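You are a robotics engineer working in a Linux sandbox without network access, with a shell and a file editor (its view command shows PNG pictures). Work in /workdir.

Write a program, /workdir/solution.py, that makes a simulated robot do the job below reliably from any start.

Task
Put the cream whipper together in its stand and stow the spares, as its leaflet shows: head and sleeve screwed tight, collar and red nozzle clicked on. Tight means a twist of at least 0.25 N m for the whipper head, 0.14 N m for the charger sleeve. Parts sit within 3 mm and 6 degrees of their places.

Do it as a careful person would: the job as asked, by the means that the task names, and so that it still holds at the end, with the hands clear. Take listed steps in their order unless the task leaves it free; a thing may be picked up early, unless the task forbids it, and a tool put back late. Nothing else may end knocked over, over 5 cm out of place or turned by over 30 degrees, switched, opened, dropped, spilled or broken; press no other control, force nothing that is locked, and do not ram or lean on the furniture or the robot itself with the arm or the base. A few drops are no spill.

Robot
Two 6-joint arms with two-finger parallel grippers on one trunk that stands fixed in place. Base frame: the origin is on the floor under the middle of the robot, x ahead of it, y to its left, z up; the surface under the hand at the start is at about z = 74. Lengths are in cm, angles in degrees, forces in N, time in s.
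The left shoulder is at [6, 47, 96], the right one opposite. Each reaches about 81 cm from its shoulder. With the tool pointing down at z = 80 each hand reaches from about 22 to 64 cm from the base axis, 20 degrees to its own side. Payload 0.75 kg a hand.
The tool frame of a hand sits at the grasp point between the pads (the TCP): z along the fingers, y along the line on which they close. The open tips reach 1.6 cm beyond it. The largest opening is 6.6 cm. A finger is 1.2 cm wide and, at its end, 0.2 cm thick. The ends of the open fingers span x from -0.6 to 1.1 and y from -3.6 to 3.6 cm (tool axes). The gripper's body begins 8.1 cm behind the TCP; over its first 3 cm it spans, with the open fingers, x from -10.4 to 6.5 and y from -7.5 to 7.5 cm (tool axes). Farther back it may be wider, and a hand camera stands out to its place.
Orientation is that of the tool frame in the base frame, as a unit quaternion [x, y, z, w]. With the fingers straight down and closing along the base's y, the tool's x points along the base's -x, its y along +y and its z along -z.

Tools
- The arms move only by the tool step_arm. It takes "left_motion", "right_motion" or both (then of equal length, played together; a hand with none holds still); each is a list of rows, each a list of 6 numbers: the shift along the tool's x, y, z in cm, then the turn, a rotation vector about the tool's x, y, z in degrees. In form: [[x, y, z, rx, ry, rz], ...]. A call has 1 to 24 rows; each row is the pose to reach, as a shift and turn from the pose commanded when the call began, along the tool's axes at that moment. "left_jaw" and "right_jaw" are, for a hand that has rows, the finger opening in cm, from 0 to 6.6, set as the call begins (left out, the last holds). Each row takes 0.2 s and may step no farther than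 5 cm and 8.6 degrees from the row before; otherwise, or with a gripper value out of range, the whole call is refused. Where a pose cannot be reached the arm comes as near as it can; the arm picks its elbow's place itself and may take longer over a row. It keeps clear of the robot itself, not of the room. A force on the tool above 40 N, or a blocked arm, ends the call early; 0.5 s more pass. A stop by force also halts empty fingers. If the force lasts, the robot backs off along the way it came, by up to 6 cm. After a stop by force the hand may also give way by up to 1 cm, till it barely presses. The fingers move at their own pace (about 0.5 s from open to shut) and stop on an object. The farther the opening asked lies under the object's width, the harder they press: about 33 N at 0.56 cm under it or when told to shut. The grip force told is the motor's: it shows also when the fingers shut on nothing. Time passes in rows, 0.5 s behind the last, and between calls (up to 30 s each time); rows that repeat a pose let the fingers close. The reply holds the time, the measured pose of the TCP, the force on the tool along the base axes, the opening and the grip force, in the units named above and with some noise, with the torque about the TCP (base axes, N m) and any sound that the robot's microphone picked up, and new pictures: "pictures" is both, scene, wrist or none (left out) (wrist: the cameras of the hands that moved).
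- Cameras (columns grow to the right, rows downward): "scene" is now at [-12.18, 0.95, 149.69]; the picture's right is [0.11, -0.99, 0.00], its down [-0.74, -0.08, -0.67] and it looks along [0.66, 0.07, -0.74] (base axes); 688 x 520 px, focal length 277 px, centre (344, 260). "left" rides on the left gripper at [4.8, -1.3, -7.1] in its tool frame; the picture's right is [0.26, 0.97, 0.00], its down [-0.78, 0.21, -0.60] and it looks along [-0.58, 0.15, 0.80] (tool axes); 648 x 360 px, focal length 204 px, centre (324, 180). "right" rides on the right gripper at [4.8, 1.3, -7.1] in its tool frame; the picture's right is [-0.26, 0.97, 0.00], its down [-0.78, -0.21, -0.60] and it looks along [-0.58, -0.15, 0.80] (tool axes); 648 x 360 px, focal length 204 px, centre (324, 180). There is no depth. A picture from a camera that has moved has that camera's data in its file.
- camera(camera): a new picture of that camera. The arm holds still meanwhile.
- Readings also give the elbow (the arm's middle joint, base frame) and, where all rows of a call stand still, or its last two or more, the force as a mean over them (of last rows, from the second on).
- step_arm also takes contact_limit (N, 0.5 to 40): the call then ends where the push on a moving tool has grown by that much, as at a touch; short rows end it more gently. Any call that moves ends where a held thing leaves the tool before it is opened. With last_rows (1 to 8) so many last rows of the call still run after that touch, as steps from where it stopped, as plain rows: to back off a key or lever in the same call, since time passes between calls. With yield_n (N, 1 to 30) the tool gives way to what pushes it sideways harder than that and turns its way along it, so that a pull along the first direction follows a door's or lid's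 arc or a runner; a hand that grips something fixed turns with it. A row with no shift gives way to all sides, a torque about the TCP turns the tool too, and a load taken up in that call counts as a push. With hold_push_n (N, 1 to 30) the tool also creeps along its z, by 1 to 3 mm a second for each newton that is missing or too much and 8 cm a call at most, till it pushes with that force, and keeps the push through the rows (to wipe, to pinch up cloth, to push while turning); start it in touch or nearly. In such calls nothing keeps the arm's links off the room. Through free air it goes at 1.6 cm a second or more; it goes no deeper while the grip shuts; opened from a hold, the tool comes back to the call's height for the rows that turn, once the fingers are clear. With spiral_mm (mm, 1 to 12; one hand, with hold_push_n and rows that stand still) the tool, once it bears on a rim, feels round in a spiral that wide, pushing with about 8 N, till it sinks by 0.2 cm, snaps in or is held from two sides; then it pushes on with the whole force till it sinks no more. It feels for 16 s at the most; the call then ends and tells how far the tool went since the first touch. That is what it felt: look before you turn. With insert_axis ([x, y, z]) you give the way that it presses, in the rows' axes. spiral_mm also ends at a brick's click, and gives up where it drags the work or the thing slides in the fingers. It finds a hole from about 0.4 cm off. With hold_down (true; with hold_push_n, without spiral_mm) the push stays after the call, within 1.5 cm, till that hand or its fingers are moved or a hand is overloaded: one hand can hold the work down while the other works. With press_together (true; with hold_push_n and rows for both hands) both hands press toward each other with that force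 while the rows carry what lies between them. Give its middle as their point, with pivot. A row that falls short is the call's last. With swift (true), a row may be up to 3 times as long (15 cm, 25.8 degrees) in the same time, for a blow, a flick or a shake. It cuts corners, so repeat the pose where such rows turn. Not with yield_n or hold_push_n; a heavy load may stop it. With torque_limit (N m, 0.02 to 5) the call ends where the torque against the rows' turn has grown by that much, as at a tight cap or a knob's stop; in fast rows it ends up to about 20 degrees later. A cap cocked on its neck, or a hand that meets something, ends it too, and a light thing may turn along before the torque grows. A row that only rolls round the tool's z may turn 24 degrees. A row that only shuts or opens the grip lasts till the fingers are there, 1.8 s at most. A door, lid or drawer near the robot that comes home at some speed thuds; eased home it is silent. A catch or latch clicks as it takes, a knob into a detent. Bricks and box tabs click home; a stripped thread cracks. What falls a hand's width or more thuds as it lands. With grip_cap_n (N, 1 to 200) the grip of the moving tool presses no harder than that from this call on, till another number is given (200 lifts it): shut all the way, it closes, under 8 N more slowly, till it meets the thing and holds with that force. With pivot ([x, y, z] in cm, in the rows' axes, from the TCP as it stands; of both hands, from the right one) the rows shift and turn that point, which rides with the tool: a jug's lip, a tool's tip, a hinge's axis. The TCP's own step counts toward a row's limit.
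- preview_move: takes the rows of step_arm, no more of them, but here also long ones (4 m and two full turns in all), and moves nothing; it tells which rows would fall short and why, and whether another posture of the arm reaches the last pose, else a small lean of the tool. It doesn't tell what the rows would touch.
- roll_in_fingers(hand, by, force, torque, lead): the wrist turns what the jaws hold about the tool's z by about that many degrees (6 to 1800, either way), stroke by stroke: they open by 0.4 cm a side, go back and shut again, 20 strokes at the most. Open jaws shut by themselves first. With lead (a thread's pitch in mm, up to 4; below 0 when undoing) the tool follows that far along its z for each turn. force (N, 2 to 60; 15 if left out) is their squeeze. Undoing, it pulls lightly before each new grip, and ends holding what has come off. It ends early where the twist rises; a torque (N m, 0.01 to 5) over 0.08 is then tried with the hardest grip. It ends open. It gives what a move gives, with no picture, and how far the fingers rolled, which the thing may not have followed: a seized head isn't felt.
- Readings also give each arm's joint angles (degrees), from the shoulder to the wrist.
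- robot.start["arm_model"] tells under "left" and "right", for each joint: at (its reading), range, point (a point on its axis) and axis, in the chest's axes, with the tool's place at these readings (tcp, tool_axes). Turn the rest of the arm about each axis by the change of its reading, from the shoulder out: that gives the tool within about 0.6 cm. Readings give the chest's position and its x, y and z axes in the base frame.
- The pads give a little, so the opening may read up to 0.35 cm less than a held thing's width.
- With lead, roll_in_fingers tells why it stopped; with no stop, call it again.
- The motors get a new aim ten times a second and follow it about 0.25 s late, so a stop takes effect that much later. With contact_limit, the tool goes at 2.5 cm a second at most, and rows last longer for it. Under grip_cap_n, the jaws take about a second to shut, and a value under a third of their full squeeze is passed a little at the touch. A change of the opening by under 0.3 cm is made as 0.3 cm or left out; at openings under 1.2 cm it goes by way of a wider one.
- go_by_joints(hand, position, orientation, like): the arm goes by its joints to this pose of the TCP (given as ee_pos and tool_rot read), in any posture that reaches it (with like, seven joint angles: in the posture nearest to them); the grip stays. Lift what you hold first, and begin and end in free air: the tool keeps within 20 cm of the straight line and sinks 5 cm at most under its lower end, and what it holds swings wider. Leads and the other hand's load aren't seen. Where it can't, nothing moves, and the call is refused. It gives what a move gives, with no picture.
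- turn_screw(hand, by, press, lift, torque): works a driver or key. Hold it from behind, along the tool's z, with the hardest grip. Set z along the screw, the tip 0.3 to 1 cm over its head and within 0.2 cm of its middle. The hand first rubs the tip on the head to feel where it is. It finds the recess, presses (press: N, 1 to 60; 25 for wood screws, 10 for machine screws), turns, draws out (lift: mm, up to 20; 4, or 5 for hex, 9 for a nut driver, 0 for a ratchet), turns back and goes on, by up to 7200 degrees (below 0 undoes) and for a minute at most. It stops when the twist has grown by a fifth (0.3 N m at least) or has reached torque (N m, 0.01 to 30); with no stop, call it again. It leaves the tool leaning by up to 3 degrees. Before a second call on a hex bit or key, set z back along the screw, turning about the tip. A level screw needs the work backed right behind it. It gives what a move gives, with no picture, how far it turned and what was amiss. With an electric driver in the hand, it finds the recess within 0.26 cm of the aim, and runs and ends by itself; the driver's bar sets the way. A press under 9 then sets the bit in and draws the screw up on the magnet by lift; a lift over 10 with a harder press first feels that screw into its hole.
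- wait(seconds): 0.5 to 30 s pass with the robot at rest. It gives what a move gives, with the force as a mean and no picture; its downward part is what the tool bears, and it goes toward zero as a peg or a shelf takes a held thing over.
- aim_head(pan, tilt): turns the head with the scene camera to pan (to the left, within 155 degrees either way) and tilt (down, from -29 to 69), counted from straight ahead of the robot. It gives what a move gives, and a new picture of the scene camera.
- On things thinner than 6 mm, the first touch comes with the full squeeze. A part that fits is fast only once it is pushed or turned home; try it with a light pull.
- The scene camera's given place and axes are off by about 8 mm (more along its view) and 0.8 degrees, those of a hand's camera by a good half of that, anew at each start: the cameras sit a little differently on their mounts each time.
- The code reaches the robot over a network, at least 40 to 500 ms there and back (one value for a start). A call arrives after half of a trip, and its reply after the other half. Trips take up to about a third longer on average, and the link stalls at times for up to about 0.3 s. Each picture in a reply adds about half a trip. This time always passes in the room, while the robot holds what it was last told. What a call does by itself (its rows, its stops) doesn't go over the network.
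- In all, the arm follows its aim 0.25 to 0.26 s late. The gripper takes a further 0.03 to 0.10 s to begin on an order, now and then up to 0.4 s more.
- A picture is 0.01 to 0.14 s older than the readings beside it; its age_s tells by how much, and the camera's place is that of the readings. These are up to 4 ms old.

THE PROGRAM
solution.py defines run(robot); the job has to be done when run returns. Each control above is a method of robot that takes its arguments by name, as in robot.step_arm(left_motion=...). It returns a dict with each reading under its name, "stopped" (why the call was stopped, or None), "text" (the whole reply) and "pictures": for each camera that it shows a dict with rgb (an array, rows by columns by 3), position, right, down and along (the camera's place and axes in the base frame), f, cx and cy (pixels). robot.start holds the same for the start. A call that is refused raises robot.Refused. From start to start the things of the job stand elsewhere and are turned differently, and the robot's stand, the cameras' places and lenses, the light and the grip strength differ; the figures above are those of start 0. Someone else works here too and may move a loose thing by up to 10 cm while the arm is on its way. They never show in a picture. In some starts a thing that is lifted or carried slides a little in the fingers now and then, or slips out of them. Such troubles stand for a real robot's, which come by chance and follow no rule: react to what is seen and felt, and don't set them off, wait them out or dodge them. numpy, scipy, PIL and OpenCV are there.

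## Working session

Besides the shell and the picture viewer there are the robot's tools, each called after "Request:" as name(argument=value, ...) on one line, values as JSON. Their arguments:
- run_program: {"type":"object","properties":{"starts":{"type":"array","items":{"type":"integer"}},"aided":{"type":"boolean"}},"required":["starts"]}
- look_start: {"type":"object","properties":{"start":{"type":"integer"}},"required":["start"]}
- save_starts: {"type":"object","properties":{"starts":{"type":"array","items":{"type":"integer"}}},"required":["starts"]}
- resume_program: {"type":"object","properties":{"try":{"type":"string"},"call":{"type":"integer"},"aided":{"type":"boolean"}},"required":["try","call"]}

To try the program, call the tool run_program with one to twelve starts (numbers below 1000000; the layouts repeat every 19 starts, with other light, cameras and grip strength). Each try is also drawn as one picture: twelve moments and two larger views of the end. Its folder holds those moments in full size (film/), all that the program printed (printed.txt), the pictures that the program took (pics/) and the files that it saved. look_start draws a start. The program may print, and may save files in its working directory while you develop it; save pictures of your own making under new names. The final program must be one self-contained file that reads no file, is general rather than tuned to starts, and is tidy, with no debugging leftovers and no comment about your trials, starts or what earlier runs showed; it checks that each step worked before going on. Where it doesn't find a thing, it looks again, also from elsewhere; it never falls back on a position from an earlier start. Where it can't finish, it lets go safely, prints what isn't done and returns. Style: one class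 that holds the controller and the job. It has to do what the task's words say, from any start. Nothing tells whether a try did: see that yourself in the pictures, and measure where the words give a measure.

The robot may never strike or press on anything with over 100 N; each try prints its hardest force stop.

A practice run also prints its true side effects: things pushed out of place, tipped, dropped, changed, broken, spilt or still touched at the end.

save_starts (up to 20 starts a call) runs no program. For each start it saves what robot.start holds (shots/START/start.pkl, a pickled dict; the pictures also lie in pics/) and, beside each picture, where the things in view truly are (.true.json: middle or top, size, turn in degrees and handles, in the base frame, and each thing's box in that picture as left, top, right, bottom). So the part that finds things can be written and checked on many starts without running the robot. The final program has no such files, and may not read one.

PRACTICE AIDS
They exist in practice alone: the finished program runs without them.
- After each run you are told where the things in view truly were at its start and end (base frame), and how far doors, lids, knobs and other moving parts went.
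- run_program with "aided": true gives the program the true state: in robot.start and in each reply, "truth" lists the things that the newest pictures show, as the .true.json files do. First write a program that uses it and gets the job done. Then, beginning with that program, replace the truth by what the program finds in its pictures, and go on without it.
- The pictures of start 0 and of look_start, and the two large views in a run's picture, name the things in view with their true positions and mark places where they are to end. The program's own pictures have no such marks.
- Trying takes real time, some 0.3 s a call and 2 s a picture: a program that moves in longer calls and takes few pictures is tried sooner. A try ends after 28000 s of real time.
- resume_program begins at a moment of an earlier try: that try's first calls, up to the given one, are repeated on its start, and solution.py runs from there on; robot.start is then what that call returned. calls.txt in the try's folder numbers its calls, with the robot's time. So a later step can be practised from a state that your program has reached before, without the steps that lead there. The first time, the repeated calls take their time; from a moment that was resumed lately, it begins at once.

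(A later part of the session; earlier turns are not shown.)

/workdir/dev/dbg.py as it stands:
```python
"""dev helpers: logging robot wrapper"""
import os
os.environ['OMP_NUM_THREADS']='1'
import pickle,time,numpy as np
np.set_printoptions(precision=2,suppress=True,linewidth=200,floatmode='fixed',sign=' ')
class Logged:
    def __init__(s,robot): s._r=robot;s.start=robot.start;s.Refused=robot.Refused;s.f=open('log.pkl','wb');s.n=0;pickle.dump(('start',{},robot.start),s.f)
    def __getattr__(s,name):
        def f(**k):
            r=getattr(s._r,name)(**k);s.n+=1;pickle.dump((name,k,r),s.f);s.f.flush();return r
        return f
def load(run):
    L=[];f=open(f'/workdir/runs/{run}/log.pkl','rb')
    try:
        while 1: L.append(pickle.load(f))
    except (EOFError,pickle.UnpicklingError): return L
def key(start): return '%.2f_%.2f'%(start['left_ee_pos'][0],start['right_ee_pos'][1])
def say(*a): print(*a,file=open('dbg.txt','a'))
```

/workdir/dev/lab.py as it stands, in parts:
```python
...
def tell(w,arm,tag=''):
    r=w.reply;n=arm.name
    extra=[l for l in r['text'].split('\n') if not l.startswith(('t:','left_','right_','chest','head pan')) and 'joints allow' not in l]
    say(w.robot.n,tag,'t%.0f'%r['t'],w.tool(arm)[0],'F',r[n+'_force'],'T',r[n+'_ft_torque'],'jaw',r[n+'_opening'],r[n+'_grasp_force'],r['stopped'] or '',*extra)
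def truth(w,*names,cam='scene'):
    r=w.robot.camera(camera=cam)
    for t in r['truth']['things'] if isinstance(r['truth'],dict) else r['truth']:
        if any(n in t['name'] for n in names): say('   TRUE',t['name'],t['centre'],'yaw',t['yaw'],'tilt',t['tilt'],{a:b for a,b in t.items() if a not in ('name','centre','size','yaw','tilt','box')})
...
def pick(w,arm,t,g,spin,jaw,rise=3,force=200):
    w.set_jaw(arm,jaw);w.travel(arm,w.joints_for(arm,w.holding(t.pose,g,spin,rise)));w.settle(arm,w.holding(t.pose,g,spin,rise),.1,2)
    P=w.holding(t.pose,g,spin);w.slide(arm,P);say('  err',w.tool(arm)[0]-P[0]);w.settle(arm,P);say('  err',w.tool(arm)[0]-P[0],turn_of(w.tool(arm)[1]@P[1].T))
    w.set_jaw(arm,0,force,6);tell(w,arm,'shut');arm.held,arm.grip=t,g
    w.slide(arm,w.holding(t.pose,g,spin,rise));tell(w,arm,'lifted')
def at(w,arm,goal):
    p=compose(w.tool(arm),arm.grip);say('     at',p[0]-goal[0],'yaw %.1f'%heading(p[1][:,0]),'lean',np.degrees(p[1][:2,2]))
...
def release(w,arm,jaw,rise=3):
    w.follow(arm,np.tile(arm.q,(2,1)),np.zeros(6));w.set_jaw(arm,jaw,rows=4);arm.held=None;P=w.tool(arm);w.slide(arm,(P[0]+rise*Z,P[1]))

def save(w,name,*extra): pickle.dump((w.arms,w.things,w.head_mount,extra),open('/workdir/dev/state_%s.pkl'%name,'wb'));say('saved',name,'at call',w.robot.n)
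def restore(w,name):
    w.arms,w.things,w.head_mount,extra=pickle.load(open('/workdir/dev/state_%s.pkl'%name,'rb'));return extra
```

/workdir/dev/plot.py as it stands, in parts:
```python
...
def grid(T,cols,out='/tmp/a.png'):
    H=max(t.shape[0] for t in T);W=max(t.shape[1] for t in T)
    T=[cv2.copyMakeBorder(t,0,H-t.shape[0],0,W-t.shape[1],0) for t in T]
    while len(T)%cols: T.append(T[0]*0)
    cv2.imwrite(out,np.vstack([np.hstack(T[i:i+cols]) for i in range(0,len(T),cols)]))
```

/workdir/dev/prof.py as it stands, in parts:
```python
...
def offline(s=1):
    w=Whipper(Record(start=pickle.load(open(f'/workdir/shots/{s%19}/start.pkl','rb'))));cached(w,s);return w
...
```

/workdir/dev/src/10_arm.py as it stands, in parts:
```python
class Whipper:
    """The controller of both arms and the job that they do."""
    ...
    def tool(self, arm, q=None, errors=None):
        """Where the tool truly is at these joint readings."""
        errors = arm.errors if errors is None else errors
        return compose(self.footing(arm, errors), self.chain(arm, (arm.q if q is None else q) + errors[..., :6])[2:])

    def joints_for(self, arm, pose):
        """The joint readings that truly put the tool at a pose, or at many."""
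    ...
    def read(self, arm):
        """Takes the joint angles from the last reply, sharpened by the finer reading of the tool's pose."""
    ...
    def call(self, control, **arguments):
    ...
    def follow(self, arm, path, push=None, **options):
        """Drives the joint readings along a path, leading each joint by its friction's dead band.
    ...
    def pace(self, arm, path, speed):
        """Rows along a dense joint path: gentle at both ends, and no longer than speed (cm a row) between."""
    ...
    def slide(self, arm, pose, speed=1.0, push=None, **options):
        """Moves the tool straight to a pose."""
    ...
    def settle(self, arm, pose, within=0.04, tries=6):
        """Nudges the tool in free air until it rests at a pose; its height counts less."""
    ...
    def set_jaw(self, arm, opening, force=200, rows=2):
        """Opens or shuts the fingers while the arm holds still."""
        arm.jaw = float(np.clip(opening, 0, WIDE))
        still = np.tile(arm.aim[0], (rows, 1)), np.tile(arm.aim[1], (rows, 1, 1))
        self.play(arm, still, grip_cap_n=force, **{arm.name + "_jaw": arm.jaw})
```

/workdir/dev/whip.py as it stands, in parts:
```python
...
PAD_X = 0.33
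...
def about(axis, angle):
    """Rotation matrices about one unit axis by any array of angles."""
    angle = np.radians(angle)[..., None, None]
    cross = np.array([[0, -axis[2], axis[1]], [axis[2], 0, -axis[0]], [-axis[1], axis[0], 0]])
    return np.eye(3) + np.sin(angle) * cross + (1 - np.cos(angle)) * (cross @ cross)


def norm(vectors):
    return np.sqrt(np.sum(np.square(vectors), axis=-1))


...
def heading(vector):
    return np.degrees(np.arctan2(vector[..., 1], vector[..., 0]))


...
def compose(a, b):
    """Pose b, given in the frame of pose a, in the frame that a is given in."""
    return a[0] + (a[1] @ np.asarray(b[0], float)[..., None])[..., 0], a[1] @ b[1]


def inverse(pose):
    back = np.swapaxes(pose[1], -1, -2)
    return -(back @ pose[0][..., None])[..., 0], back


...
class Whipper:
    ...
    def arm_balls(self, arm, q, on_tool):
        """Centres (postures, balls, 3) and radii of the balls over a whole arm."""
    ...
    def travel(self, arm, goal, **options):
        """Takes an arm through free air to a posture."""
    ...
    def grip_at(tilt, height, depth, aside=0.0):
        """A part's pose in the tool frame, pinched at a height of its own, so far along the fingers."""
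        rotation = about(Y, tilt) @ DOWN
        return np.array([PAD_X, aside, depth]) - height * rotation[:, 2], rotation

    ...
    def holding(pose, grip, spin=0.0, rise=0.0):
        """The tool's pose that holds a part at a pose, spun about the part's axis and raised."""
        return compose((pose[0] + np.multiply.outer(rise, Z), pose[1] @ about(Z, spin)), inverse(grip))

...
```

View /workdir/runs/024_start1/film.png

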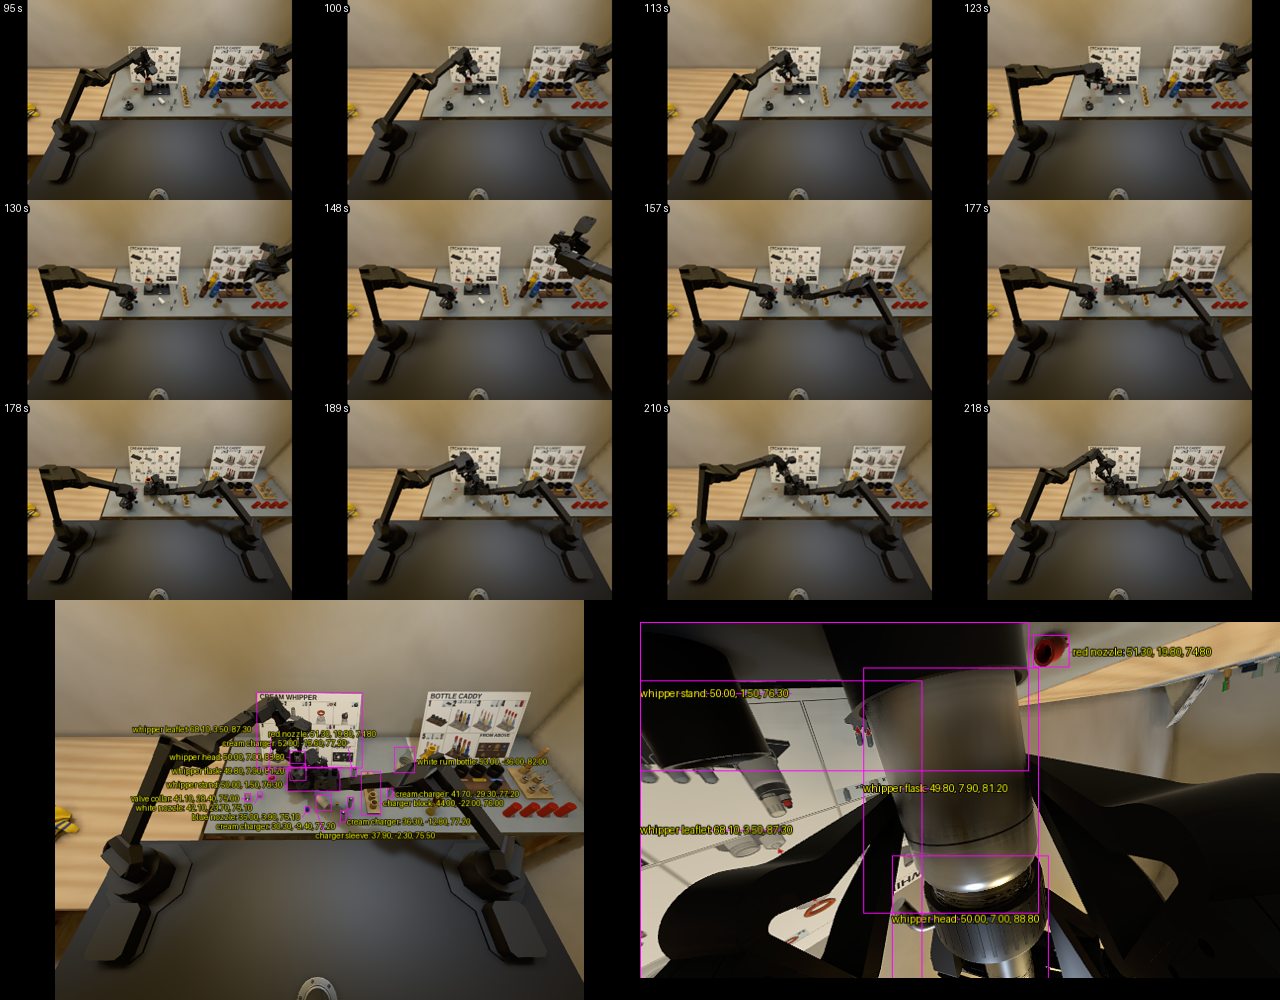

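```bash
cd /workdir && ./py - <<'E'
from prof import *
w=offline();T,b,goal=restore(w,'b');L,R=w.arms
for run,rng in(('024_start1',range(37,60)),('021_start1',range(79,90))):
  log=load(run)
  for i in rng:
    n,k,r=log[i]
    if 'left_ee_pos' not in r: continue
    w.reply=r;w.read(L);w.read(R)
    B=np.array(BODY_BALLS)
    a,ra=w.arm_balls(L,L.q,B);c,rc=w.arm_balls(R,R.q,B)
    D=norm(a[0][:,None]-c[0])-ra[:,None]-rc;j=np.unravel_index(D.argmin(),D.shape)
    print(i,L.q,'%.2f'%D.min(),j[0],j[1],a[0][j[0]]-w.tool(L)[0],r['left_force'],r['left_ft_torque'],r['right_force'],r['left_opening'],'meet' in r['text'])
log=load('024_start1')
for i in (21,22,23): print(log[i][2]['text'][:300], log[i][2]['left_opening'])
print(np.array(BODY_BALLS)[12:])
E
```

```text
37 [ 53.73  26.40 111.86 -26.79  51.96 127.11] 5.27 6 5 [ 2.87 -7.85  8.09] [2.2, -2.5, -3.3] [-0.12, 0.0, -0.08] [1.4, -0.3, -0.4] 5.69 False
39 [ 49.46  46.27  47.37 -23.03  78.08  69.70] -1.83 12 17 [-6.56 -3.67  5.38] [-10.6, 13.4, 0.8] [-0.44, 0.15, -0.4] [1.3, 1.4, -0.3] 5.69 False
40 [ 49.18  46.85  46.90 -22.60  77.73  70.21] -2.16 12 17 [-6.50 -3.69  5.43] [2.1, -1.5, 14.2] [-0.84, 0.84, -0.52] [3.1, 2.1, 0.3] 5.69 False
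41 [ 49.11  47.31  46.47 -22.89  78.06  70.01] -2.30 12 17 [-6.50 -3.74  5.40] [-1.3, 4.2, 15.8] [-1.23, 1.24, -0.55] [1.9, 0.8, 0.2] 5.69 False
42 [ 49.09  46.36  48.49 -23.02  76.01  70.91] -2.34 12 17 [-6.56 -3.68  5.38] [-7.9, 13.3, 18.4] [-1.48, 1.43, -0.56] [0.9, -0.8, 0.9] 5.69 False
43 [ 49.10  46.56  48.21 -23.10  76.43  70.91] -2.36 12 17 [-6.54 -3.72  5.37] [2.9, -0.4, 26.0] [-1.42, 1.9, -0.54] [1.6, 1.2, -0.2] 5.69 False
44 [ 49.11  46.57  48.23 -23.20  76.43  70.90] -2.37 12 17 [-6.55 -3.72  5.36] [-9.7, 16.3, 23.7] [-1.69, 1.69, -0.71] [1.4, 0.6, -1.0] 5.69 True
45 [ 49.10  46.59  48.22 -23.21  76.42  70.90] -2.37 12 17 [-6.55 -3.72  5.36] [-8.9, 16.2, 24.1] [-1.72, 1.75, -0.72] [1.4, -0.1, -1.2] 5.69 True
46 [ 49.10  46.59  48.23 -23.22  76.44  70.90] -2.38 12 17 [-6.54 -3.73  5.36] [-8.7, 16.9, 24.2] [-1.72, 1.79, -0.67] [1.3, 0.2, -1.1] 5.69 True
47 [ 49.10  46.59  48.23 -23.22  76.44  70.90] -2.38 12 17 [-6.54 -3.73  5.36] [-10.0, 16.5, 24.3] [-1.73, 1.71, -0.71] [0.8, 0.2, -0.2] 5.69 True
48 [ 49.11  46.61  48.24 -23.29  76.43  70.90] -2.39 12 17 [-6.55 -3.73  5.35] [-8.1, 16.4, 23.7] [-1.73, 1.74, -0.75] [1.1, -0.2, -0.9] 5.69 True
51 [ 49.10  46.61  48.25 -23.29  76.44  70.90] -2.39 12 17 [-6.55 -3.73  5.35] [-2.7, 8.3, 25.5] [-1.6, 1.81, -0.72] [1.2, 0.6, -0.5] 5.69 False
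52 [ 49.08  46.84  47.87 -23.31  76.86  70.92] -2.40 12 17 [-6.52 -3.77  5.36] [-10.2, 16.3, 24.7] [-1.78, 1.82, -0.67] [1.4, 1.1, -0.9] 5.69 True
53 [ 48.06  44.48  53.62 -22.33  70.23  61.01] -1.71 12 17 [-7.12 -2.59  5.30] [11.9, -5.5, 22.5] [-1.34, 1.64, -0.03] [-1.1, -0.9, -0.4] 5.71 True
54 [ 45.26  38.76  63.97 -13.21  58.70  29.42] -0.53 6 17 [-6.98 -4.24  8.28] [18.7, -11.6, 21.2] [-0.95, 1.69, 1.18] [-4.6, -2.4, 0.4] 5.73 False
55 [43.55 37.50 66.87 -5.00 55.88  2.10] 0.45 6 17 [-8.10 -1.43  8.23] [7.7, -3.4, 17.6] [-0.51, 0.2, 0.45] [-3.5, -3.4, -0.4] 5.73 False
56 [ 41.19  37.77  67.08   3.30  56.59 -24.79] 0.98 0 17 [-6.33 -1.77  9.47] [-4.8, 8.9, 23.6] [-0.21, -0.31, 0.2] [-0.6, -0.4, -0.3] 5.8 False
57 [ 38.95  41.13  61.01   9.63  63.91 -47.79] 2.52 0 17 [-6.47  0.35  9.53] [-7.2, 11.2, 26.1] [-0.22, -0.16, 0.19] [-1.1, -0.4, -0.5] 5.81 False
58 [ 37.20  45.84  52.58  13.83  73.16 -68.77] 4.18 16 16 [-1.94 -5.19 13.78] [-7.2, 11.5, 25.1] [-0.37, -0.25, 0.17] [-0.5, -1.0, 0.2] 5.8 False
59 [ 36.45  52.81  39.50  15.33  85.10 -86.59] 3.94 16 16 [-3.63 -4.11 13.80] [-6.7, 9.6, 23.9] [-0.62, -0.33, 0.25] [-2.2, -3.0, -0.2] 5.8 False
79 [43.79 36.94 66.19 -5.01 56.09  1.89] 1.09 6 17 [-8.22 -1.27  8.13] [4.4, -4.5, 0.0] [-0.01, 0.16, 0.04] [1.5, 1.4, -0.7] 5.92 False
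80 [43.79 38.01 65.98 -5.79 56.69  2.53] 0.32 0 17 [-5.21 -3.96  9.48] [-3.1, 4.3, -2.1] [-0.03, -0.08, -0.03] [2.2, 2.2, -0.5] 5.92 False
81 [43.77 38.02 65.81 -5.50 56.60  2.52] 0.45 0 17 [-5.21 -3.91  9.51] [-1.6, 1.4, -1.0] [-0.07, 0.05, -0.19] [2.4, 1.1, -0.4] 5.92 False
82 [43.74 38.02 65.83 -5.37 56.40  2.42] 0.46 0 17 [-5.22 -3.88  9.52] [-3.6, 3.6, -2.3] [-0.08, -0.09, -0.05] [0.9, 3.1, -1.0] 5.92 False
83 [43.73 38.02 65.84 -5.30 56.42  2.39] 0.46 0 17 [-5.21 -3.87  9.52] [2.3, -1.8, 0.2] [-0.02, 0.05, -0.13] [2.3, 2.7, 0.2] 5.92 False
84 [43.73 37.98 65.89 -5.29 56.30  2.41] 0.49 0 17 [-5.22 -3.86  9.52] [4.7, -5.0, 3.1] [-0.23, 0.2, -0.25] [2.4, 2.3, 0.9] 5.92 False
85 [43.73 38.08 65.87 -5.48 56.59  2.41] 0.37 0 17 [-5.20 -3.92  9.51] [-1.3, 1.6, -0.2] [0.07, 0.06, -0.01] [1.8, 2.2, 0.3] 5.92 False
88 [43.11 37.47 68.69 -4.91 52.01  2.49] -0.00 0 17 [-5.37 -3.65  9.52] [1.7, 2.3, 16.2] [-1.03, 1.1, -0.58] [1.7, 0.9, 0.0] 5.92 False
t: 140.0
left_ee_pos: [33.25, 21.83, 76.4]
left_tool_rot: [-0.454, 0.871, 0.084, 0.169]
left_force: [2.5, -4.7, 0.1]
left_mean force: [2.77, -3.47, -0.23]
left_ft_torque: [0.1, 0.15, 0.0]
left_opening: 5.92
left_grasp_force: 32.6
left_joint angles: [53.7, 30.7, 0.0, 111.8, -28.3, 48.1, 129.8]
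left_e 5.92
t: 142.5
left_ee_pos: [33.23, 21.88, 79.3]
left_tool_rot: [-0.452, 0.871, 0.085, 0.17]
left_force: [3.1, -2.4, -2.9]
left_ft_torque: [-0.11, 0.04, -0.08]
left_opening: 5.69
left_grasp_force: 32.7
left_joint angles: [53.7, 26.4, 0.0, 111.8, -26.8, 52.0, 127.1]
left_elbow: [17.1, 31.92, 120.2]
right_e 5.69
t: 148.3
left_ee_pos: [33.23, 21.88, 79.3]
left_tool_rot: [-0.452, 0.871, 0.085, 0.17]
left_force: [2.1, -2.1, -3.2]
left_ft_torque: [-0.13, 0.06, -0.05]
left_opening: 5.69
left_grasp_force: 32.7
left_joint angles: [53.7, 26.4, 0.0, 111.8, -26.8, 52.0, 127.1]
left_elbow: [17.1, 31.92, 120.2]
right_e 5.69
[[  5.10  -1.30  -7.60   1.70]
 [  5.10   1.30  -7.60   1.70]
 [ -7.20  -1.00 -11.60   2.30]
 [ -7.20   1.00 -11.60   2.30]
 [ -9.70  -1.00 -11.20   2.30]
 [ -9.70   1.00 -11.20   2.30]
 [ -4.80  -1.00 -14.00   2.30]
 [ -4.80   1.00 -14.00   2.30]
 [  0.00   0.00 -12.50   3.40]
 [  0.00   0.00 -16.00   3.40]
 [  0.00   0.00 -20.00   3.40]]
```

```bash
cd /workdir && ./py - <<'E'
from prof import *
grid([np.clip(255*(cv2.imread('runs/024_start1/pics/%s.png'%n)[::-1,::-1][:,124:524]/255.)**.6,0,255).astype(np.uint8) for n in('129_left','130_right','142_left')],3)
E
```

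```text
(no output)
```

View /tmp/a.png

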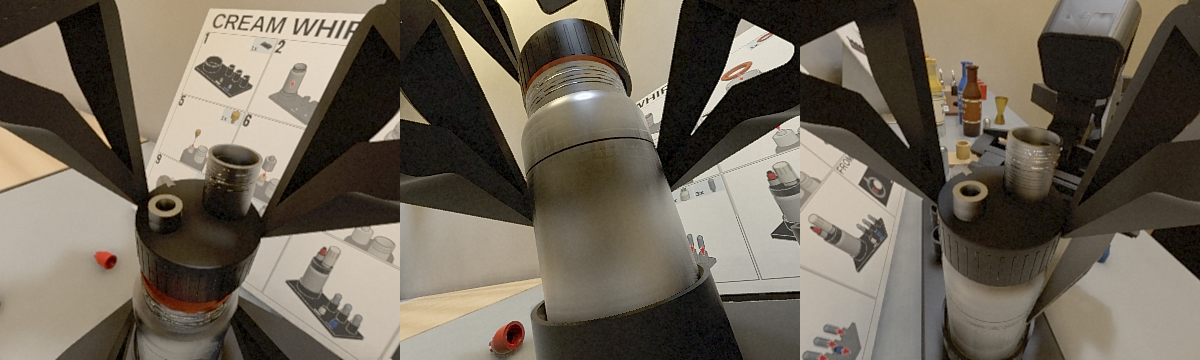

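```bash
cd /workdir && cat > solution.py <<'E'
import sys;sys.path.insert(0,'/workdir/dev')
from lab import *
def run(robot):
    w=Whipper(Logged(robot));T,=restore(w,'a');L,R=w.arms;I=np.eye(3)
    top=(np.r_[T.flask.pose[0][:2],86.9],I);goal=(top[0]-.8*Z,I)
    g=w.grip_at(0,1.1,1.6);L.point=np.array([PAD_X,0,1.6]);L.grip=g
    w.set_jaw(L,4.0);w.settle(L,w.holding(goal,g,220,1.0));at(w,L,goal)
    w.slide(L,w.holding(goal,g,220),.3,[0,0,-12,0,0,0]);tell(w,L,'press');at(w,L,goal)
    release(w,L,4,.5);T.seal.pose=goal
    goal=(top[0]-.5*Z,I)
    g=w.grip_at(20,1.3,.9);a=50;b=30
    pick(w,L,T.head,g,a,6.6)
    L.point=g[0];w.travel(L,w.joints_for(L,w.holding(goal,g,b,2)));w.settle(L,w.holding(goal,g,b,1.2));at(w,L,goal);truth(w,'head',cam='left')
    for f in (0,2,5):
        w.slide(L,w.holding(goal,g,b),.3,[0,0,-f,0,0,0]);tell(w,L,'press %d'%f);at(w,L,goal)
    truth(w,'head','seal','flask',cam='left')
    w.call('wait',seconds=.5);save(w,'b',T,b,goal)
    z=compose(w.tool(L),g)[0][2]
    for s in range(b-30,-121,-30):
        w.slide(L,w.holding((np.r_[goal[0][:2],z],I),g,s),1,[0,0,-5,0,0,0]);tell(w,L,'turn %d'%s);at(w,L,goal);z=compose(w.tool(L),g)[0][2]
        truth(w,'head','flask',cam='left')
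E
```

```text
(no output)
```

Request:
resume_program(try="runs/021_start1", call=51, aided=true)

```text
start 1: the program ran to its end; ended at 181 s after 45 calls; force stops 0; side effects: cw head is still touched; picture: runs/025_start1/film.png
truly, at the start (base frame, cm): whipper stand middle [50.0, 1.5, 76.3], turned -88.0 degrees; whipper flask middle [36.7, 13.1, 79.7], turned -156.0 degrees; neck seal middle [57.1, 32.2, 74.5], turned 169.0 degrees; valve pin middle [37.5, -7.9, 74.8], turned -145.0 degrees; white nozzle middle [42.1, 23.7, 75.1], turned -76.0 degrees; blue nozzle middle [35.0, 3.9, 75.1], turned 137.0 degrees; cream charger middle [36.3, -12.8, 77.2], turned -53.0 degrees; cream charger middle [52.0, -15.6, 77.2], turned 58.0 degrees; cream charger middle [41.7, -29.3, 77.2], turned 159.0 degrees; cream charger middle [30.3, -9.4, 77.2], turned 18.0 degrees; whipper head middle [32.9, 23.5, 76.6], turned 10.0 degrees; valve collar middle [41.1, 28.4, 75.0], turned 26.0 degrees; red nozzle middle [51.3, 19.8, 74.8], turned 93.0 degrees; charger sleeve middle [37.9, -2.3, 75.5], turned 39.0 degrees; charger block middle [44.0, -22.0, 76.0], turned -90.0 degrees; cacao liqueur bottle middle [44.0, -36.0, 82.0], turned -90.0 degrees
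truly, at the end (base frame, cm): whipper stand middle [50.0, 1.5, 76.3], turned -88.0 degrees; whipper flask middle [49.8, 8.0, 81.2], turned 147.0 degrees; valve pin middle [37.5, -7.9, 74.8], turned -145.0 degrees; white nozzle middle [42.1, 23.7, 75.1], turned -76.0 degrees; blue nozzle middle [35.0, 3.9, 75.1], turned 137.0 degrees; cream charger middle [36.3, -12.8, 77.2], turned -53.0 degrees; cream charger middle [52.0, -15.6, 77.2], turned 58.0 degrees; cream charger middle [41.7, -29.3, 77.2], turned 159.0 degrees; cream charger middle [30.3, -9.4, 77.2], turned 18.0 degrees; whipper head middle [50.0, 7.1, 88.8], turned -170.0 degrees; valve collar middle [41.1, 28.4, 75.0], turned 26.0 degrees; red nozzle middle [51.3, 19.8, 74.8], turned 93.0 degrees; charger sleeve middle [37.9, -2.3, 75.5], turned 39.0 degrees; whipper leaflet middle [68.1, 3.5, 87.3], turned -92.0 degrees; charger block middle [44.0, -22.0, 76.0], turned -90.0 degrees; brass jigger middle [34.0, -44.5, 77.7], turned -90.0 degrees
```

```bash
cd /workdir && cat $(ls -d runs/* | tail -1)/dbg.txt
```

```text
     at [ 0.08  0.04  1.59] yaw -140.1 lean [-0.22  0.22]
8 press t111 [ 49.56   7.70  88.80] F [-5.1, 5.2, 14.5] T [-0.25, -0.28, 0.0] jaw 3.95 0.0 
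     at [-0.04  0.01 -0.00] yaw -140.2 lean [ 0.70 -0.23]
  err [ 0.01  0.05 -0.05]
  err [ 0.03  0.02  0.05] [ 0.33  0.58 -0.20]
21 shut t140 [ 33.01  22.65  76.31] F [1.6, -0.3, 0.3] T [-0.08, 0.04, -0.04] jaw 5.92 32.6 
22 lifted t143 [ 33.05  22.56  79.27] F [1.8, -1.5, -1.5] T [-0.03, 0.01, 0.0] jaw 5.92 32.8 
     at [ 0.06 -0.08  1.18] yaw 30.1 lean [ 0.40 -0.58]
   TRUE whipper head [50.1, 8.6, 90.1] yaw -20.0 tilt 0 {'foot_top_z': [87.5, 92.7]}
31 press 0 t160 [ 49.78   8.03  88.56] F [11.6, -13.3, 0.6] T [0.19, 0.37, -0.05] jaw 5.9 33.2 
     at [-0.04  0.13 -0.10] yaw 30.1 lean [ 0.04 -0.35]
32 press 2 t161 [ 49.78   8.03  88.56] F [11.5, -13.6, 1.7] T [0.31, 0.21, 0.06] jaw 5.9 32.7 
     at [-0.03  0.13 -0.10] yaw 30.0 lean [ 0.03 -0.34]
33 press 5 t162 [ 49.78   8.04  88.56] F [1.8, -3.1, 1.8] T [0.08, 0.14, -0.01] jaw 5.9 33.2 
     at [-0.04  0.14 -0.10] yaw 30.0 lean [ 0.01 -0.34]
   TRUE whipper flask [49.8, 8.0, 81.2] yaw 159.0 tilt 0 {'foot_top_z': [75.4, 86.9]}
   TRUE neck seal [49.8, 8.0, 86.7] yaw 134.0 tilt 0 {'foot_top_z': [86.1, 87.3]}
   TRUE whipper head [50.1, 8.8, 88.9] yaw -20.0 tilt 0 {'foot_top_z': [86.2, 91.5]}
saved b at call 35
36 turn 0 t167 [ 49.78   8.02  88.55] F [8.0, -9.7, 3.9] T [0.15, 0.03, 0.15] jaw 5.9 33.1 
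     at [-0.03  0.11 -0.11] yaw 0.2 lean [-0.20 -0.11]
   TRUE whipper flask [49.8, 8.0, 81.2] yaw 157.0 tilt 1 {'foot_top_z': [75.4, 87.0]}
   TRUE whipper head [50.4, 8.6, 88.9] yaw -50.0 tilt 1 {'foot_top_z': [86.2, 91.5]}
38 turn -30 t171 [ 49.79   7.99  88.51] F [5.2, -7.8, 2.7] T [0.08, -0.16, 0.16] jaw 5.92 33.1 
     at [-0.02  0.09 -0.15] yaw -30.2 lean [-0.02 -0.37]
   TRUE whipper flask [49.8, 8.0, 81.2] yaw 157.0 tilt 0 {'foot_top_z': [75.4, 86.9]}
   TRUE whipper head [50.7, 8.1, 88.8] yaw -80.0 tilt 0 {'foot_top_z': [86.2, 91.4]}
40 turn -60 t174 [ 49.82   8.02  88.49] F [-5.5, 2.5, 5.4] T [0.01, -0.29, 0.11] jaw 5.9 32.9 
     at [ 0.02  0.09 -0.17] yaw -59.8 lean [-0.41  0.26]
   TRUE whipper flask [49.8, 8.0, 81.2] yaw 148.0 tilt 0 {'foot_top_z': [75.4, 86.9]}
   TRUE whipper head [50.6, 7.7, 88.8] yaw -110.0 tilt 0 {'foot_top_z': [86.2, 91.5]}
42 turn -90 t177 [ 49.77   7.97  88.47] F [-9.1, 5.3, 4.1] T [-0.05, -0.31, 0.17] jaw 5.92 33.1 
     at [-0.03  0.07 -0.19] yaw -90.0 lean [-0.35 -0.19]
   TRUE whipper flask [49.8, 8.0, 81.2] yaw 147.0 tilt 0 {'foot_top_z': [75.4, 86.9]}
   TRUE whipper head [50.4, 7.3, 88.8] yaw -140.0 tilt 0 {'foot_top_z': [86.2, 91.4]}
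44 turn -120 t180 [ 49.83   7.95  88.45] F [-12.1, 7.0, 2.8] T [-0.17, -0.25, 0.14] jaw 5.92 33.4 
     at [ 0.03  0.04 -0.20] yaw -119.9 lean [-0.29 -0.10]
   TRUE whipper flask [49.8, 8.0, 81.2] yaw 147.0 tilt 0 {'foot_top_z': [75.4, 86.9]}
   TRUE whipper head [50.0, 7.1, 88.8] yaw -170.0 tilt 0 {'foot_top_z': [86.2, 91.4]}
```

```bash
cd /workdir && cat >> dev/lab.py <<'E'
def regrip(w,arm,t,g,spin,lift,jaw):
    t.pose=compose(w.tool(arm),arm.grip);base=(t.pose[0],np.eye(3));s0=heading(compose(w.tool(arm),g)[1][:,0])
    s0=spin-(spin-s0)%360
    w.follow(arm,np.tile(arm.q,(2,1)),np.zeros(6));w.set_jaw(arm,jaw,rows=3);arm.held=None
    path=w.joints_for(arm,w.holding(base,g,np.r_[s0,np.linspace(s0,spin,20)],np.r_[0,np.full(20,lift)]))
    w.follow(arm,w.pace(arm,path,2));P=w.holding(base,g,spin);w.slide(arm,P);w.set_jaw(arm,0,rows=4);arm.held=t;arm.grip=compose(inverse(w.tool(arm)),t.pose)
def stroke(w,arm,g,c,a,b,f,pitch=.27):
    z=compose(w.tool(arm),g)[0][2];s=np.linspace(a,b,20)
    path=w.joints_for(arm,w.holding((np.r_[c[:2],z],np.eye(3)),g,s,(s-a)/360*pitch));push=[0,0,-f,0,0,0]
    if arm.push[2]!=-f: w.follow(arm,np.tile(path[0],(3,1)),push)
    w.follow(arm,w.pace(arm,path,2),push)
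E
cat > solution.py <<'E'
import sys;sys.path.insert(0,'/workdir/dev')
from lab import *
def run(robot):
    w=Whipper(Logged(robot));T,b,goal=restore(w,'b');L,R=w.arms;I=np.eye(3);g=L.grip
    a=30
    for k,f in enumerate((15,25,10,10,10,10,10)):
        if k: regrip(w,L,T.head,g,a,2.5,6.6);tell(w,L,'regrip')
        for s in (a,a-50,a-100):
            stroke(w,L,g,goal[0],s,s-50,f);tell(w,L,'turn f%d %d'%(f,s-50))
        at(w,L,goal);truth(w,'head','flask',cam='left')
        yaw=heading(compose(w.tool(L),L.grip)[1][:,0])
        a=next(s for s in (30,40,20,50,10,0,-10,-20) if abs(np.sin(np.radians(s-yaw)))>.42)
        w.call('wait',seconds=.5);save(w,'c%d'%k,T,a,goal,g)
E
```

```text
(no output)
```

Request:
resume_program(try="runs/025_start1", call=86, aided=true)

```text
start 1: the program crashed; ended at 255 s after 43 calls; force stops 0; side effects: cw head is still touched; picture: runs/026_start1/film.png
truly, at the start (base frame, cm): whipper stand middle [50.0, 1.5, 76.3], turned -88.0 degrees; whipper flask middle [36.7, 13.1, 79.7], turned -156.0 degrees; neck seal middle [57.1, 32.2, 74.5], turned 169.0 degrees; valve pin middle [37.5, -7.9, 74.8], turned -145.0 degrees; white nozzle middle [42.1, 23.7, 75.1], turned -76.0 degrees; blue nozzle middle [35.0, 3.9, 75.1], turned 137.0 degrees; cream charger middle [36.3, -12.8, 77.2], turned -53.0 degrees; cream charger middle [52.0, -15.6, 77.2], turned 58.0 degrees; cream charger middle [41.7, -29.3, 77.2], turned 159.0 degrees; cream charger middle [30.3, -9.4, 77.2], turned 18.0 degrees; whipper head middle [32.9, 23.5, 76.6], turned 10.0 degrees; valve collar middle [41.1, 28.4, 75.0], turned 26.0 degrees; red nozzle middle [51.3, 19.8, 74.8], turned 93.0 degrees; charger sleeve middle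 [37.9, -2.3, 75.5], turned 39.0 degrees; charger block middle [44.0, -22.0, 76.0], turned -90.0 degrees; cacao liqueur bottle middle [44.0, -36.0, 82.0], turned -90.0 degrees
truly, at the end (base frame, cm): whipper stand middle [50.2, 1.6, 76.3], turned -88.0 degrees; whipper flask middle [50.1, 8.0, 81.2], turned 158.0 degrees; valve pin middle [37.5, -7.9, 74.8], turned -145.0 degrees; white nozzle middle [42.1, 23.7, 75.1], turned -76.0 degrees; blue nozzle middle [35.0, 3.9, 75.1], turned 137.0 degrees; cream charger middle [36.3, -12.8, 77.2], turned -53.0 degrees; cream charger middle [52.0, -15.6, 77.2], turned 58.0 degrees; cream charger middle [41.7, -29.3, 77.2], turned 159.0 degrees; cream charger middle [30.3, -9.4, 77.2], turned 18.0 degrees; whipper head middle [50.0, 7.1, 88.6], turned 162.0 degrees; valve collar middle [41.1, 28.4, 75.0], turned 26.0 degrees; red nozzle middle [51.3, 19.8, 74.8], turned 93.0 degrees; charger sleeve middle [37.9, -2.3, 75.5], turned 39.0 degrees; whipper leaflet middle [68.1, 3.5, 87.3], turned -92.0 degrees; charger block middle [44.0, -22.0, 76.0], turned -90.0 degrees; brass jigger middle [34.0, -44.5, 77.7], turned -90.0 degrees
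Traceback (most recent call last):
  File "solution.py", line 7, in run
    if k: regrip(w,L,T.head,g,a,2.5,6.6);tell(w,L,'regrip')
          ~~~~~~^^^^^^^^^^^^^^^^^^^^^^^^
  File "/workdir/dev/lab.py", line 115, in regrip
    w.follow(arm,np.tile(arm.q,(2,1)),np.zeros(6));w.set_jaw(arm,jaw,rows=3);arm.held=None
    ~~~~~~~~^^^^^^^^^^^^^^^^^^^^^^^^^^^^^^^^^^^^^^
  File "/workdir/dev/whip.py", line 324, in follow
    ran = self.play(arm, self.forward(arm, aims), **options)
  File "/workdir/dev/whip.py", line 303, in play
    reply = self.call("step_arm", **{arm.name + "_motion": rows}, **options)
  File "/workdir/dev/whip.py", line 275, in call
    reply = getattr(self.robot, control)(**arguments)
  File "/workdir/dev/dbg.py", line 10, in f
    r=getattr(s._r,name)(**k);s.n+=1;pickle.dump((name,k,r),s.f);s.f.flush();return r
Refused: row 1 steps farther than a row can; nothing moved
```

```bash
cd /workdir && cat $(ls -d runs/* | tail -1)/dbg.txt; grep -n wait runs/025_start1/calls.txt; wc -l runs/025_start1/calls.txt
```

```text
2 turn f15 -20 t169 [ 49.68   8.08  88.51] F [8.5, -9.8, 10.7] T [-0.12, -0.02, 0.16] jaw 5.92 33.1 
3 turn f15 -70 t171 [ 49.77   8.00  88.41] F [-2.9, 3.2, 14.3] T [-0.16, -0.26, 0.16] jaw 5.92 33.0 
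4 turn f15 -120 t174 [ 49.77   8.00  88.38] F [-7.2, 5.6, 15.3] T [-0.02, 0.01, 0.2] jaw 5.9 32.9 
     at [-0.05  0.09 -0.28] yaw -120.1 lean [ 0.05 -0.10]
   TRUE whipper flask [49.8, 8.0, 81.1] yaw 158.0 tilt 0 {'foot_top_z': [75.4, 86.9]}
   TRUE whipper head [49.9, 7.1, 88.8] yaw -170.0 tilt 0 {'foot_top_z': [86.2, 91.4]}
saved c0 at call 6
12 regrip t191 [ 49.87   8.01  88.63] F [-1.1, 0.9, 0.5] T [0.04, -0.15, 0.1] jaw 5.88 33.1 
14 turn f25 -20 t195 [ 49.75   8.15  88.53] F [10.4, -12.1, 20.8] T [-0.01, 0.11, 0.22] jaw 5.88 33.2 
15 turn f25 -70 t197 [ 49.71   8.18  88.39] F [-5.8, 4.7, 22.9] T [0.07, -0.13, 0.19] jaw 5.88 33.2 
16 turn f25 -120 t200 [ 49.69   8.01  88.28] F [-11.1, 6.4, 23.9] T [0.38, 0.25, 0.15] jaw 5.88 32.9 
     at [-0.03  0.18 -0.63] yaw 89.8 lean [-0.33 -0.50]
   TRUE whipper flask [49.8, 8.1, 81.2] yaw 157.0 tilt 0 {'foot_top_z': [75.4, 86.9]}
   TRUE whipper head [49.3, 8.9, 88.7] yaw 28.0 tilt 1 {'foot_top_z': [86.0, 91.3]}
saved c1 at call 18
24 regrip t217 [ 50.28   8.08  90.34] F [-7.9, 9.5, 10.4] T [0.09, 0.09, -0.08] jaw 2.11 33.3 
26 turn f10 -20 t221 [ 50.04   7.95  90.26] F [7.2, -7.6, 13.5] T [0.16, -0.08, 0.2] jaw 2.05 33.0 
27 turn f10 -70 t224 [ 49.97   7.68  90.19] F [-5.3, 4.7, 15.7] T [-0.1, -0.31, 0.12] jaw 2.04 32.9 
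28 turn f10 -120 t226 [ 49.73   7.71  90.18] F [-8.3, 6.3, 17.2] T [0.0, 0.28, 0.19] jaw 2.04 32.8 
     at [ 0.51 -0.03 -0.78] yaw -59.5 lean [-2.01  1.31]
   TRUE whipper flask [49.8, 7.9, 81.1] yaw 161.0 tilt 0 {'foot_top_z': [75.4, 86.9]}
   TRUE whipper head [50.6, 7.5, 88.6] yaw -118.0 tilt 0 {'foot_top_z': [86.0, 91.2]}
saved c2 at call 30
36 regrip t243 [ 52.03   8.72  89.31] F [8.2, -0.3, 10.9] T [0.05, 0.24, 0.01] jaw 0.0 23.8 
38 turn f10 -20 t247 [ 49.47   6.45  89.84] F [10.8, -10.4, 21.1] T [0.4, 0.5, 0.21] jaw 0.0 24.0 
39 turn f10 -70 t250 [ 46.80   4.13  88.79] F [-4.3, -4.5, 15.7] T [0.48, 0.4, -0.01] jaw 0.0 23.2 
40 turn f10 -120 t253 [ 46.40   4.34  88.17] F [-16.8, 6.2, 21.9] T [0.63, -0.74, 0.55] jaw 0.0 24.5 
     at [-2.18 -2.20 -1.95] yaw 145.9 lean [ 1.52  1.53]
   TRUE whipper flask [50.1, 8.0, 81.2] yaw 158.0 tilt 2 {'foot_top_z': [75.4, 87.1]}
   TRUE whipper head [50.0, 7.1, 88.6] yaw 162.0 tilt 2 {'foot_top_z': [85.9, 91.3]}
saved c3 at call 42
51:51 96.2 s wait
86:86 164.4 s wait
96 runs/025_start1/calls.txt
```

```bash
cd /workdir && cat > solution.py <<'E'
import sys;sys.path.insert(0,'/workdir/dev')
from lab import *
def run(robot):
    w=Whipper(Logged(robot));T,a,goal,g=restore(w,'c1');L,R=w.arms;I=np.eye(3)
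    for k,f in enumerate((20,)*6):
        yaw=heading(compose(w.tool(L),L.grip)[1][:,0])-50
        a=next(s for s in (30,40,20,50,10,0,-10,-20) if abs(np.sin(np.radians(s-yaw)))>.5)
        regrip(w,L,T.head,g,a,2.5,6.6);tell(w,L,'regrip %d'%yaw)
        if L.opening<5.5: return
        for s in (a,a-50,a-100):
            stroke(w,L,g,goal[0],s,max(s-50,-120),f);tell(w,L,'turn f%d %d'%(f,s-50))
        at(w,L,goal);truth(w,'head','flask',cam='left')
        w.call('wait',seconds=.5);save(w,'d%d'%k,T,a,goal,g)
E
```

```text
(no output)
```

Request:
resume_program(try="runs/026_start1", call=104, aided=true)

```text
start 1: the program ran to its end; ended at 353 s after 70 calls; force stops 0; side effects: cw bottle is still touched; cw head is still touched; picture: runs/027_start1/film.png
truly, at the start (base frame, cm): whipper stand middle [50.0, 1.5, 76.3], turned -88.0 degrees; whipper flask middle [36.7, 13.1, 79.7], turned -156.0 degrees; neck seal middle [57.1, 32.2, 74.5], turned 169.0 degrees; valve pin middle [37.5, -7.9, 74.8], turned -145.0 degrees; white nozzle middle [42.1, 23.7, 75.1], turned -76.0 degrees; blue nozzle middle [35.0, 3.9, 75.1], turned 137.0 degrees; cream charger middle [36.3, -12.8, 77.2], turned -53.0 degrees; cream charger middle [52.0, -15.6, 77.2], turned 58.0 degrees; cream charger middle [41.7, -29.3, 77.2], turned 159.0 degrees; cream charger middle [30.3, -9.4, 77.2], turned 18.0 degrees; whipper head middle [32.9, 23.5, 76.6], turned 10.0 degrees; valve collar middle [41.1, 28.4, 75.0], turned 26.0 degrees; red nozzle middle [51.3, 19.8, 74.8], turned 93.0 degrees; charger sleeve middle [37.9, -2.3, 75.5], turned 39.0 degrees; charger block middle [44.0, -22.0, 76.0], turned -90.0 degrees; cacao liqueur bottle middle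 [44.0, -36.0, 82.0], turned -90.0 degrees
truly, at the end (base frame, cm): whipper stand middle [50.0, 1.5, 76.3], turned -88.0 degrees; whipper flask middle [49.9, 8.0, 81.2], turned 123.0 degrees; valve pin middle [37.5, -7.9, 74.8], turned -145.0 degrees; white nozzle middle [42.1, 23.7, 75.1], turned -76.0 degrees; blue nozzle middle [35.0, 3.9, 75.1], turned 137.0 degrees; cream charger middle [36.3, -12.8, 77.2], turned -53.0 degrees; cream charger middle [52.0, -15.6, 77.2], turned 58.0 degrees; cream charger middle [41.7, -29.3, 77.2], turned 159.0 degrees; cream charger middle [30.3, -9.4, 77.2], turned 18.0 degrees; whipper head middle [50.9, 8.0, 88.4], turned -90.0 degrees; valve collar middle [41.1, 28.4, 75.0], turned 26.0 degrees; red nozzle middle [51.3, 19.8, 74.8], turned 93.0 degrees; charger sleeve middle [37.9, -2.3, 75.5], turned 39.0 degrees; whipper leaflet middle [68.1, 3.5, 87.3], turned -92.0 degrees; charger block middle [44.0, -22.0, 76.0], turned -90.0 degrees; brass jigger middle [34.0, -44.5, 77.7], turned -90.0 degrees
```

```bash
cd /workdir && cat $(ls -d runs/* | tail -1)/dbg.txt
```

```text
5 regrip 39 t215 [ 49.88   8.04  87.96] F [2.9, -4.4, -0.9] T [0.16, 0.03, -0.02] jaw 5.89 32.4 
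7 turn f20 -50 t219 [ 49.73   8.19  87.87] F [-3.5, 2.9, 18.7] T [-0.1, -0.24, 0.16] jaw 5.88 33.1 
8 turn f20 -100 t222 [ 49.76   7.99  87.76] F [-5.7, 3.3, 18.4] T [-0.11, -0.24, 0.18] jaw 5.88 33.1 
9 turn f20 -150 t224 [ 49.73   7.98  87.70] F [-8.5, 5.4, 19.4] T [-0.13, -0.07, 0.18] jaw 5.88 32.9 
     at [ 0.02  0.12 -0.90] yaw -30.2 lean [-0.54  0.38]
   TRUE whipper flask [49.8, 8.0, 81.1] yaw 157.0 tilt 0 {'foot_top_z': [75.4, 86.9]}
   TRUE whipper head [50.7, 8.0, 88.6] yaw -90.0 tilt 0 {'foot_top_z': [86.0, 91.2]}
saved d0 at call 11
17 regrip -80 t240 [ 49.98   7.92  87.71] F [9.3, -12.2, 3.3] T [0.05, 0.18, 0.09] jaw 5.92 32.2 
19 turn f20 -20 t244 [ 49.66   8.14  87.63] F [7.6, -8.4, 15.9] T [-0.08, 0.12, 0.19] jaw 5.92 33.1 
20 turn f20 -70 t247 [ 49.80   8.08  87.51] F [-5.8, 4.7, 18.9] T [-0.09, -0.23, 0.18] jaw 5.92 32.6 
21 turn f20 -120 t249 [ 49.84   8.05  87.43] F [-5.1, 4.6, 19.5] T [0.0, 0.13, 0.18] jaw 5.92 33.3 
     at [ 0.21  0.11 -1.18] yaw 179.6 lean [ 0.50 -0.31]
   TRUE whipper flask [49.8, 8.0, 81.1] yaw 160.0 tilt 0 {'foot_top_z': [75.4, 86.9]}
   TRUE whipper head [49.1, 7.5, 88.5] yaw 125.0 tilt 0 {'foot_top_z': [85.9, 91.1]}
saved d1 at call 23
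29 regrip 129 t266 [ 50.21   8.01  87.46] F [5.7, -6.7, 2.9] T [0.02, 0.15, -0.03] jaw 5.82 33.3 
31 turn f20 -20 t270 [ 49.90   8.07  87.45] F [11.3, -13.0, 14.8] T [-0.11, 0.05, 0.18] jaw 5.82 33.1 
32 turn f20 -70 t273 [ 49.81   7.89  87.35] F [-2.0, -0.2, 19.4] T [-0.1, -0.4, 0.17] jaw 5.82 33.2 
33 turn f20 -120 t275 [ 49.65   7.72  87.27] F [-11.1, 6.4, 21.4] T [0.15, -0.23, 0.18] jaw 5.82 32.8 
     at [ 0.03 -0.08 -1.36] yaw 29.2 lean [-1.21 -1.00]
   TRUE whipper flask [49.8, 8.0, 81.2] yaw 161.0 tilt 0 {'foot_top_z': [75.4, 86.9]}
   TRUE whipper head [49.5, 8.8, 88.5] yaw 24.0 tilt 0 {'foot_top_z': [85.9, 91.1]}
saved d2 at call 35
41 regrip -20 t292 [ 49.97   7.90  87.05] F [2.5, -2.8, -0.2] T [0.04, -0.09, 0.12] jaw 5.9 33.0 
43 turn f20 -20 t296 [ 49.75   8.08  87.00] F [11.1, -11.2, 15.3] T [-0.1, 0.08, 0.18] jaw 5.88 32.4 
44 turn f20 -70 t299 [ 49.77   7.95  86.91] F [-3.0, 2.7, 18.4] T [-0.04, -0.23, 0.15] jaw 5.88 32.2 
45 turn f20 -120 t301 [ 49.76   7.91  86.85] F [-10.1, 7.2, 20.2] T [-0.27, -0.29, 0.17] jaw 5.88 32.2 
     at [ 0.02  0.10 -1.56] yaw -121.0 lean [ 0.33  1.69]
   TRUE whipper flask [49.8, 8.0, 81.2] yaw 164.0 tilt 0 {'foot_top_z': [75.4, 86.9]}
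   TRUE whipper head [50.7, 7.9, 88.4] yaw -92.0 tilt 0 {'foot_top_z': [85.8, 91.0]}
saved d3 at call 47
53 regrip -171 t318 [ 49.97   7.94  87.50] F [-0.3, 1.5, 2.6] T [0.0, -0.1, 0.11] jaw 5.92 32.7 
55 turn f20 -10 t322 [ 49.72   8.06  87.35] F [9.6, -10.3, 15.3] T [-0.02, 0.0, 0.17] jaw 5.92 32.8 
56 turn f20 -60 t325 [ 49.81   8.06  87.31] F [-5.5, 5.1, 21.3] T [0.1, -0.58, 0.16] jaw 5.92 32.5 
57 turn f20 -110 t328 [ 49.86   8.05  87.26] F [-10.2, 7.2, 21.5] T [-0.1, -0.54, 0.15] jaw 5.92 32.9 
     at [ 0.24  0.09 -1.81] yaw 88.5 lean [-0.45 -0.66]
   TRUE whipper flask [49.8, 8.0, 81.2] yaw 174.0 tilt 0 {'foot_top_z': [75.4, 86.9]}
   TRUE whipper head [50.7, 8.1, 88.4] yaw -85.0 tilt 0 {'foot_top_z': [85.8, 91.0]}
saved d4 at call 59
64 regrip 38 t342 [ 50.03   7.99  86.67] F [-1.4, 2.6, -0.5] T [-0.11, 0.01, -0.01] jaw 5.84 32.3 
66 turn f20 -50 t346 [ 49.79   7.99  86.56] F [-2.6, 1.5, 19.4] T [-0.18, -0.1, 0.09] jaw 5.82 32.7 
67 turn f20 -100 t349 [ 49.85   7.96  86.48] F [-7.7, 5.1, 19.5] T [-0.04, -0.68, 0.44] jaw 5.82 32.5 
68 turn f20 -150 t351 [ 49.91   7.94  86.47] F [-10.1, 7.5, 20.1] T [-0.16, -0.51, 0.41] jaw 5.82 32.7 
     at [ 0.09 -0.01 -2.00] yaw -30.9 lean [-0.57  0.71]
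   TRUE whipper flask [49.9, 8.0, 81.2] yaw 123.0 tilt 0 {'foot_top_z': [75.4, 86.9]}
   TRUE whipper head [50.9, 8.0, 88.4] yaw -89.0 tilt 0 {'foot_top_z': [85.8, 91.1]}
saved d5 at call 70
```

```bash
cd /workdir && ./py - <<'E'
s=open('dev/lab.py').read()
s=s.replace("def regrip(w,arm,t,g,spin,lift,jaw):\n    t.pose=compose(w.tool(arm),arm.grip);base=(t.pose[0],np.eye(3));","def regrip(w,arm,t,g,spin,lift,jaw,place):\n    t.pose=place,about(Z,heading(compose(w.tool(arm),arm.grip)[1][:,0]));base=(t.pose[0],np.eye(3));")
open('dev/lab.py','w').write(s)
E
cat > solution.py <<'E'
import sys;sys.path.insert(0,'/workdir/dev')
from lab import *
def run(robot):
    w=Whipper(Logged(robot));T,a,goal,g=restore(w,'c1');L,R=w.arms;I=np.eye(3);turned=312
    for k,f in enumerate((12,12,12,15,15,20,25)):
        yaw=heading(compose(w.tool(L),L.grip)[1][:,0])-50
        a=next(s for s in (40,30,20,50,10,0,-10,-20) if abs(np.sin(np.radians(s-yaw)))>.5)
        regrip(w,L,T.head,g,a,2.5,6.6,np.array([49.8,8,max(85.6,86.3-turned/360*.23)]));tell(w,L,'regrip %d'%yaw)
        if L.opening<5.5: return
        for s,e in ((a,-20),(-20,-70),(-70,-120)):
            stroke(w,L,g,[49.8,8],s,e,f);tell(w,L,'turn f%d %d'%(f,e))
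        turned+=a+120;say(turned)
        at(w,L,goal);truth(w,'head','flask',cam='left')
        w.call('wait',seconds=.5);save(w,'d%d'%k,T,a,goal,g)
E
```

```text
(no output)
```

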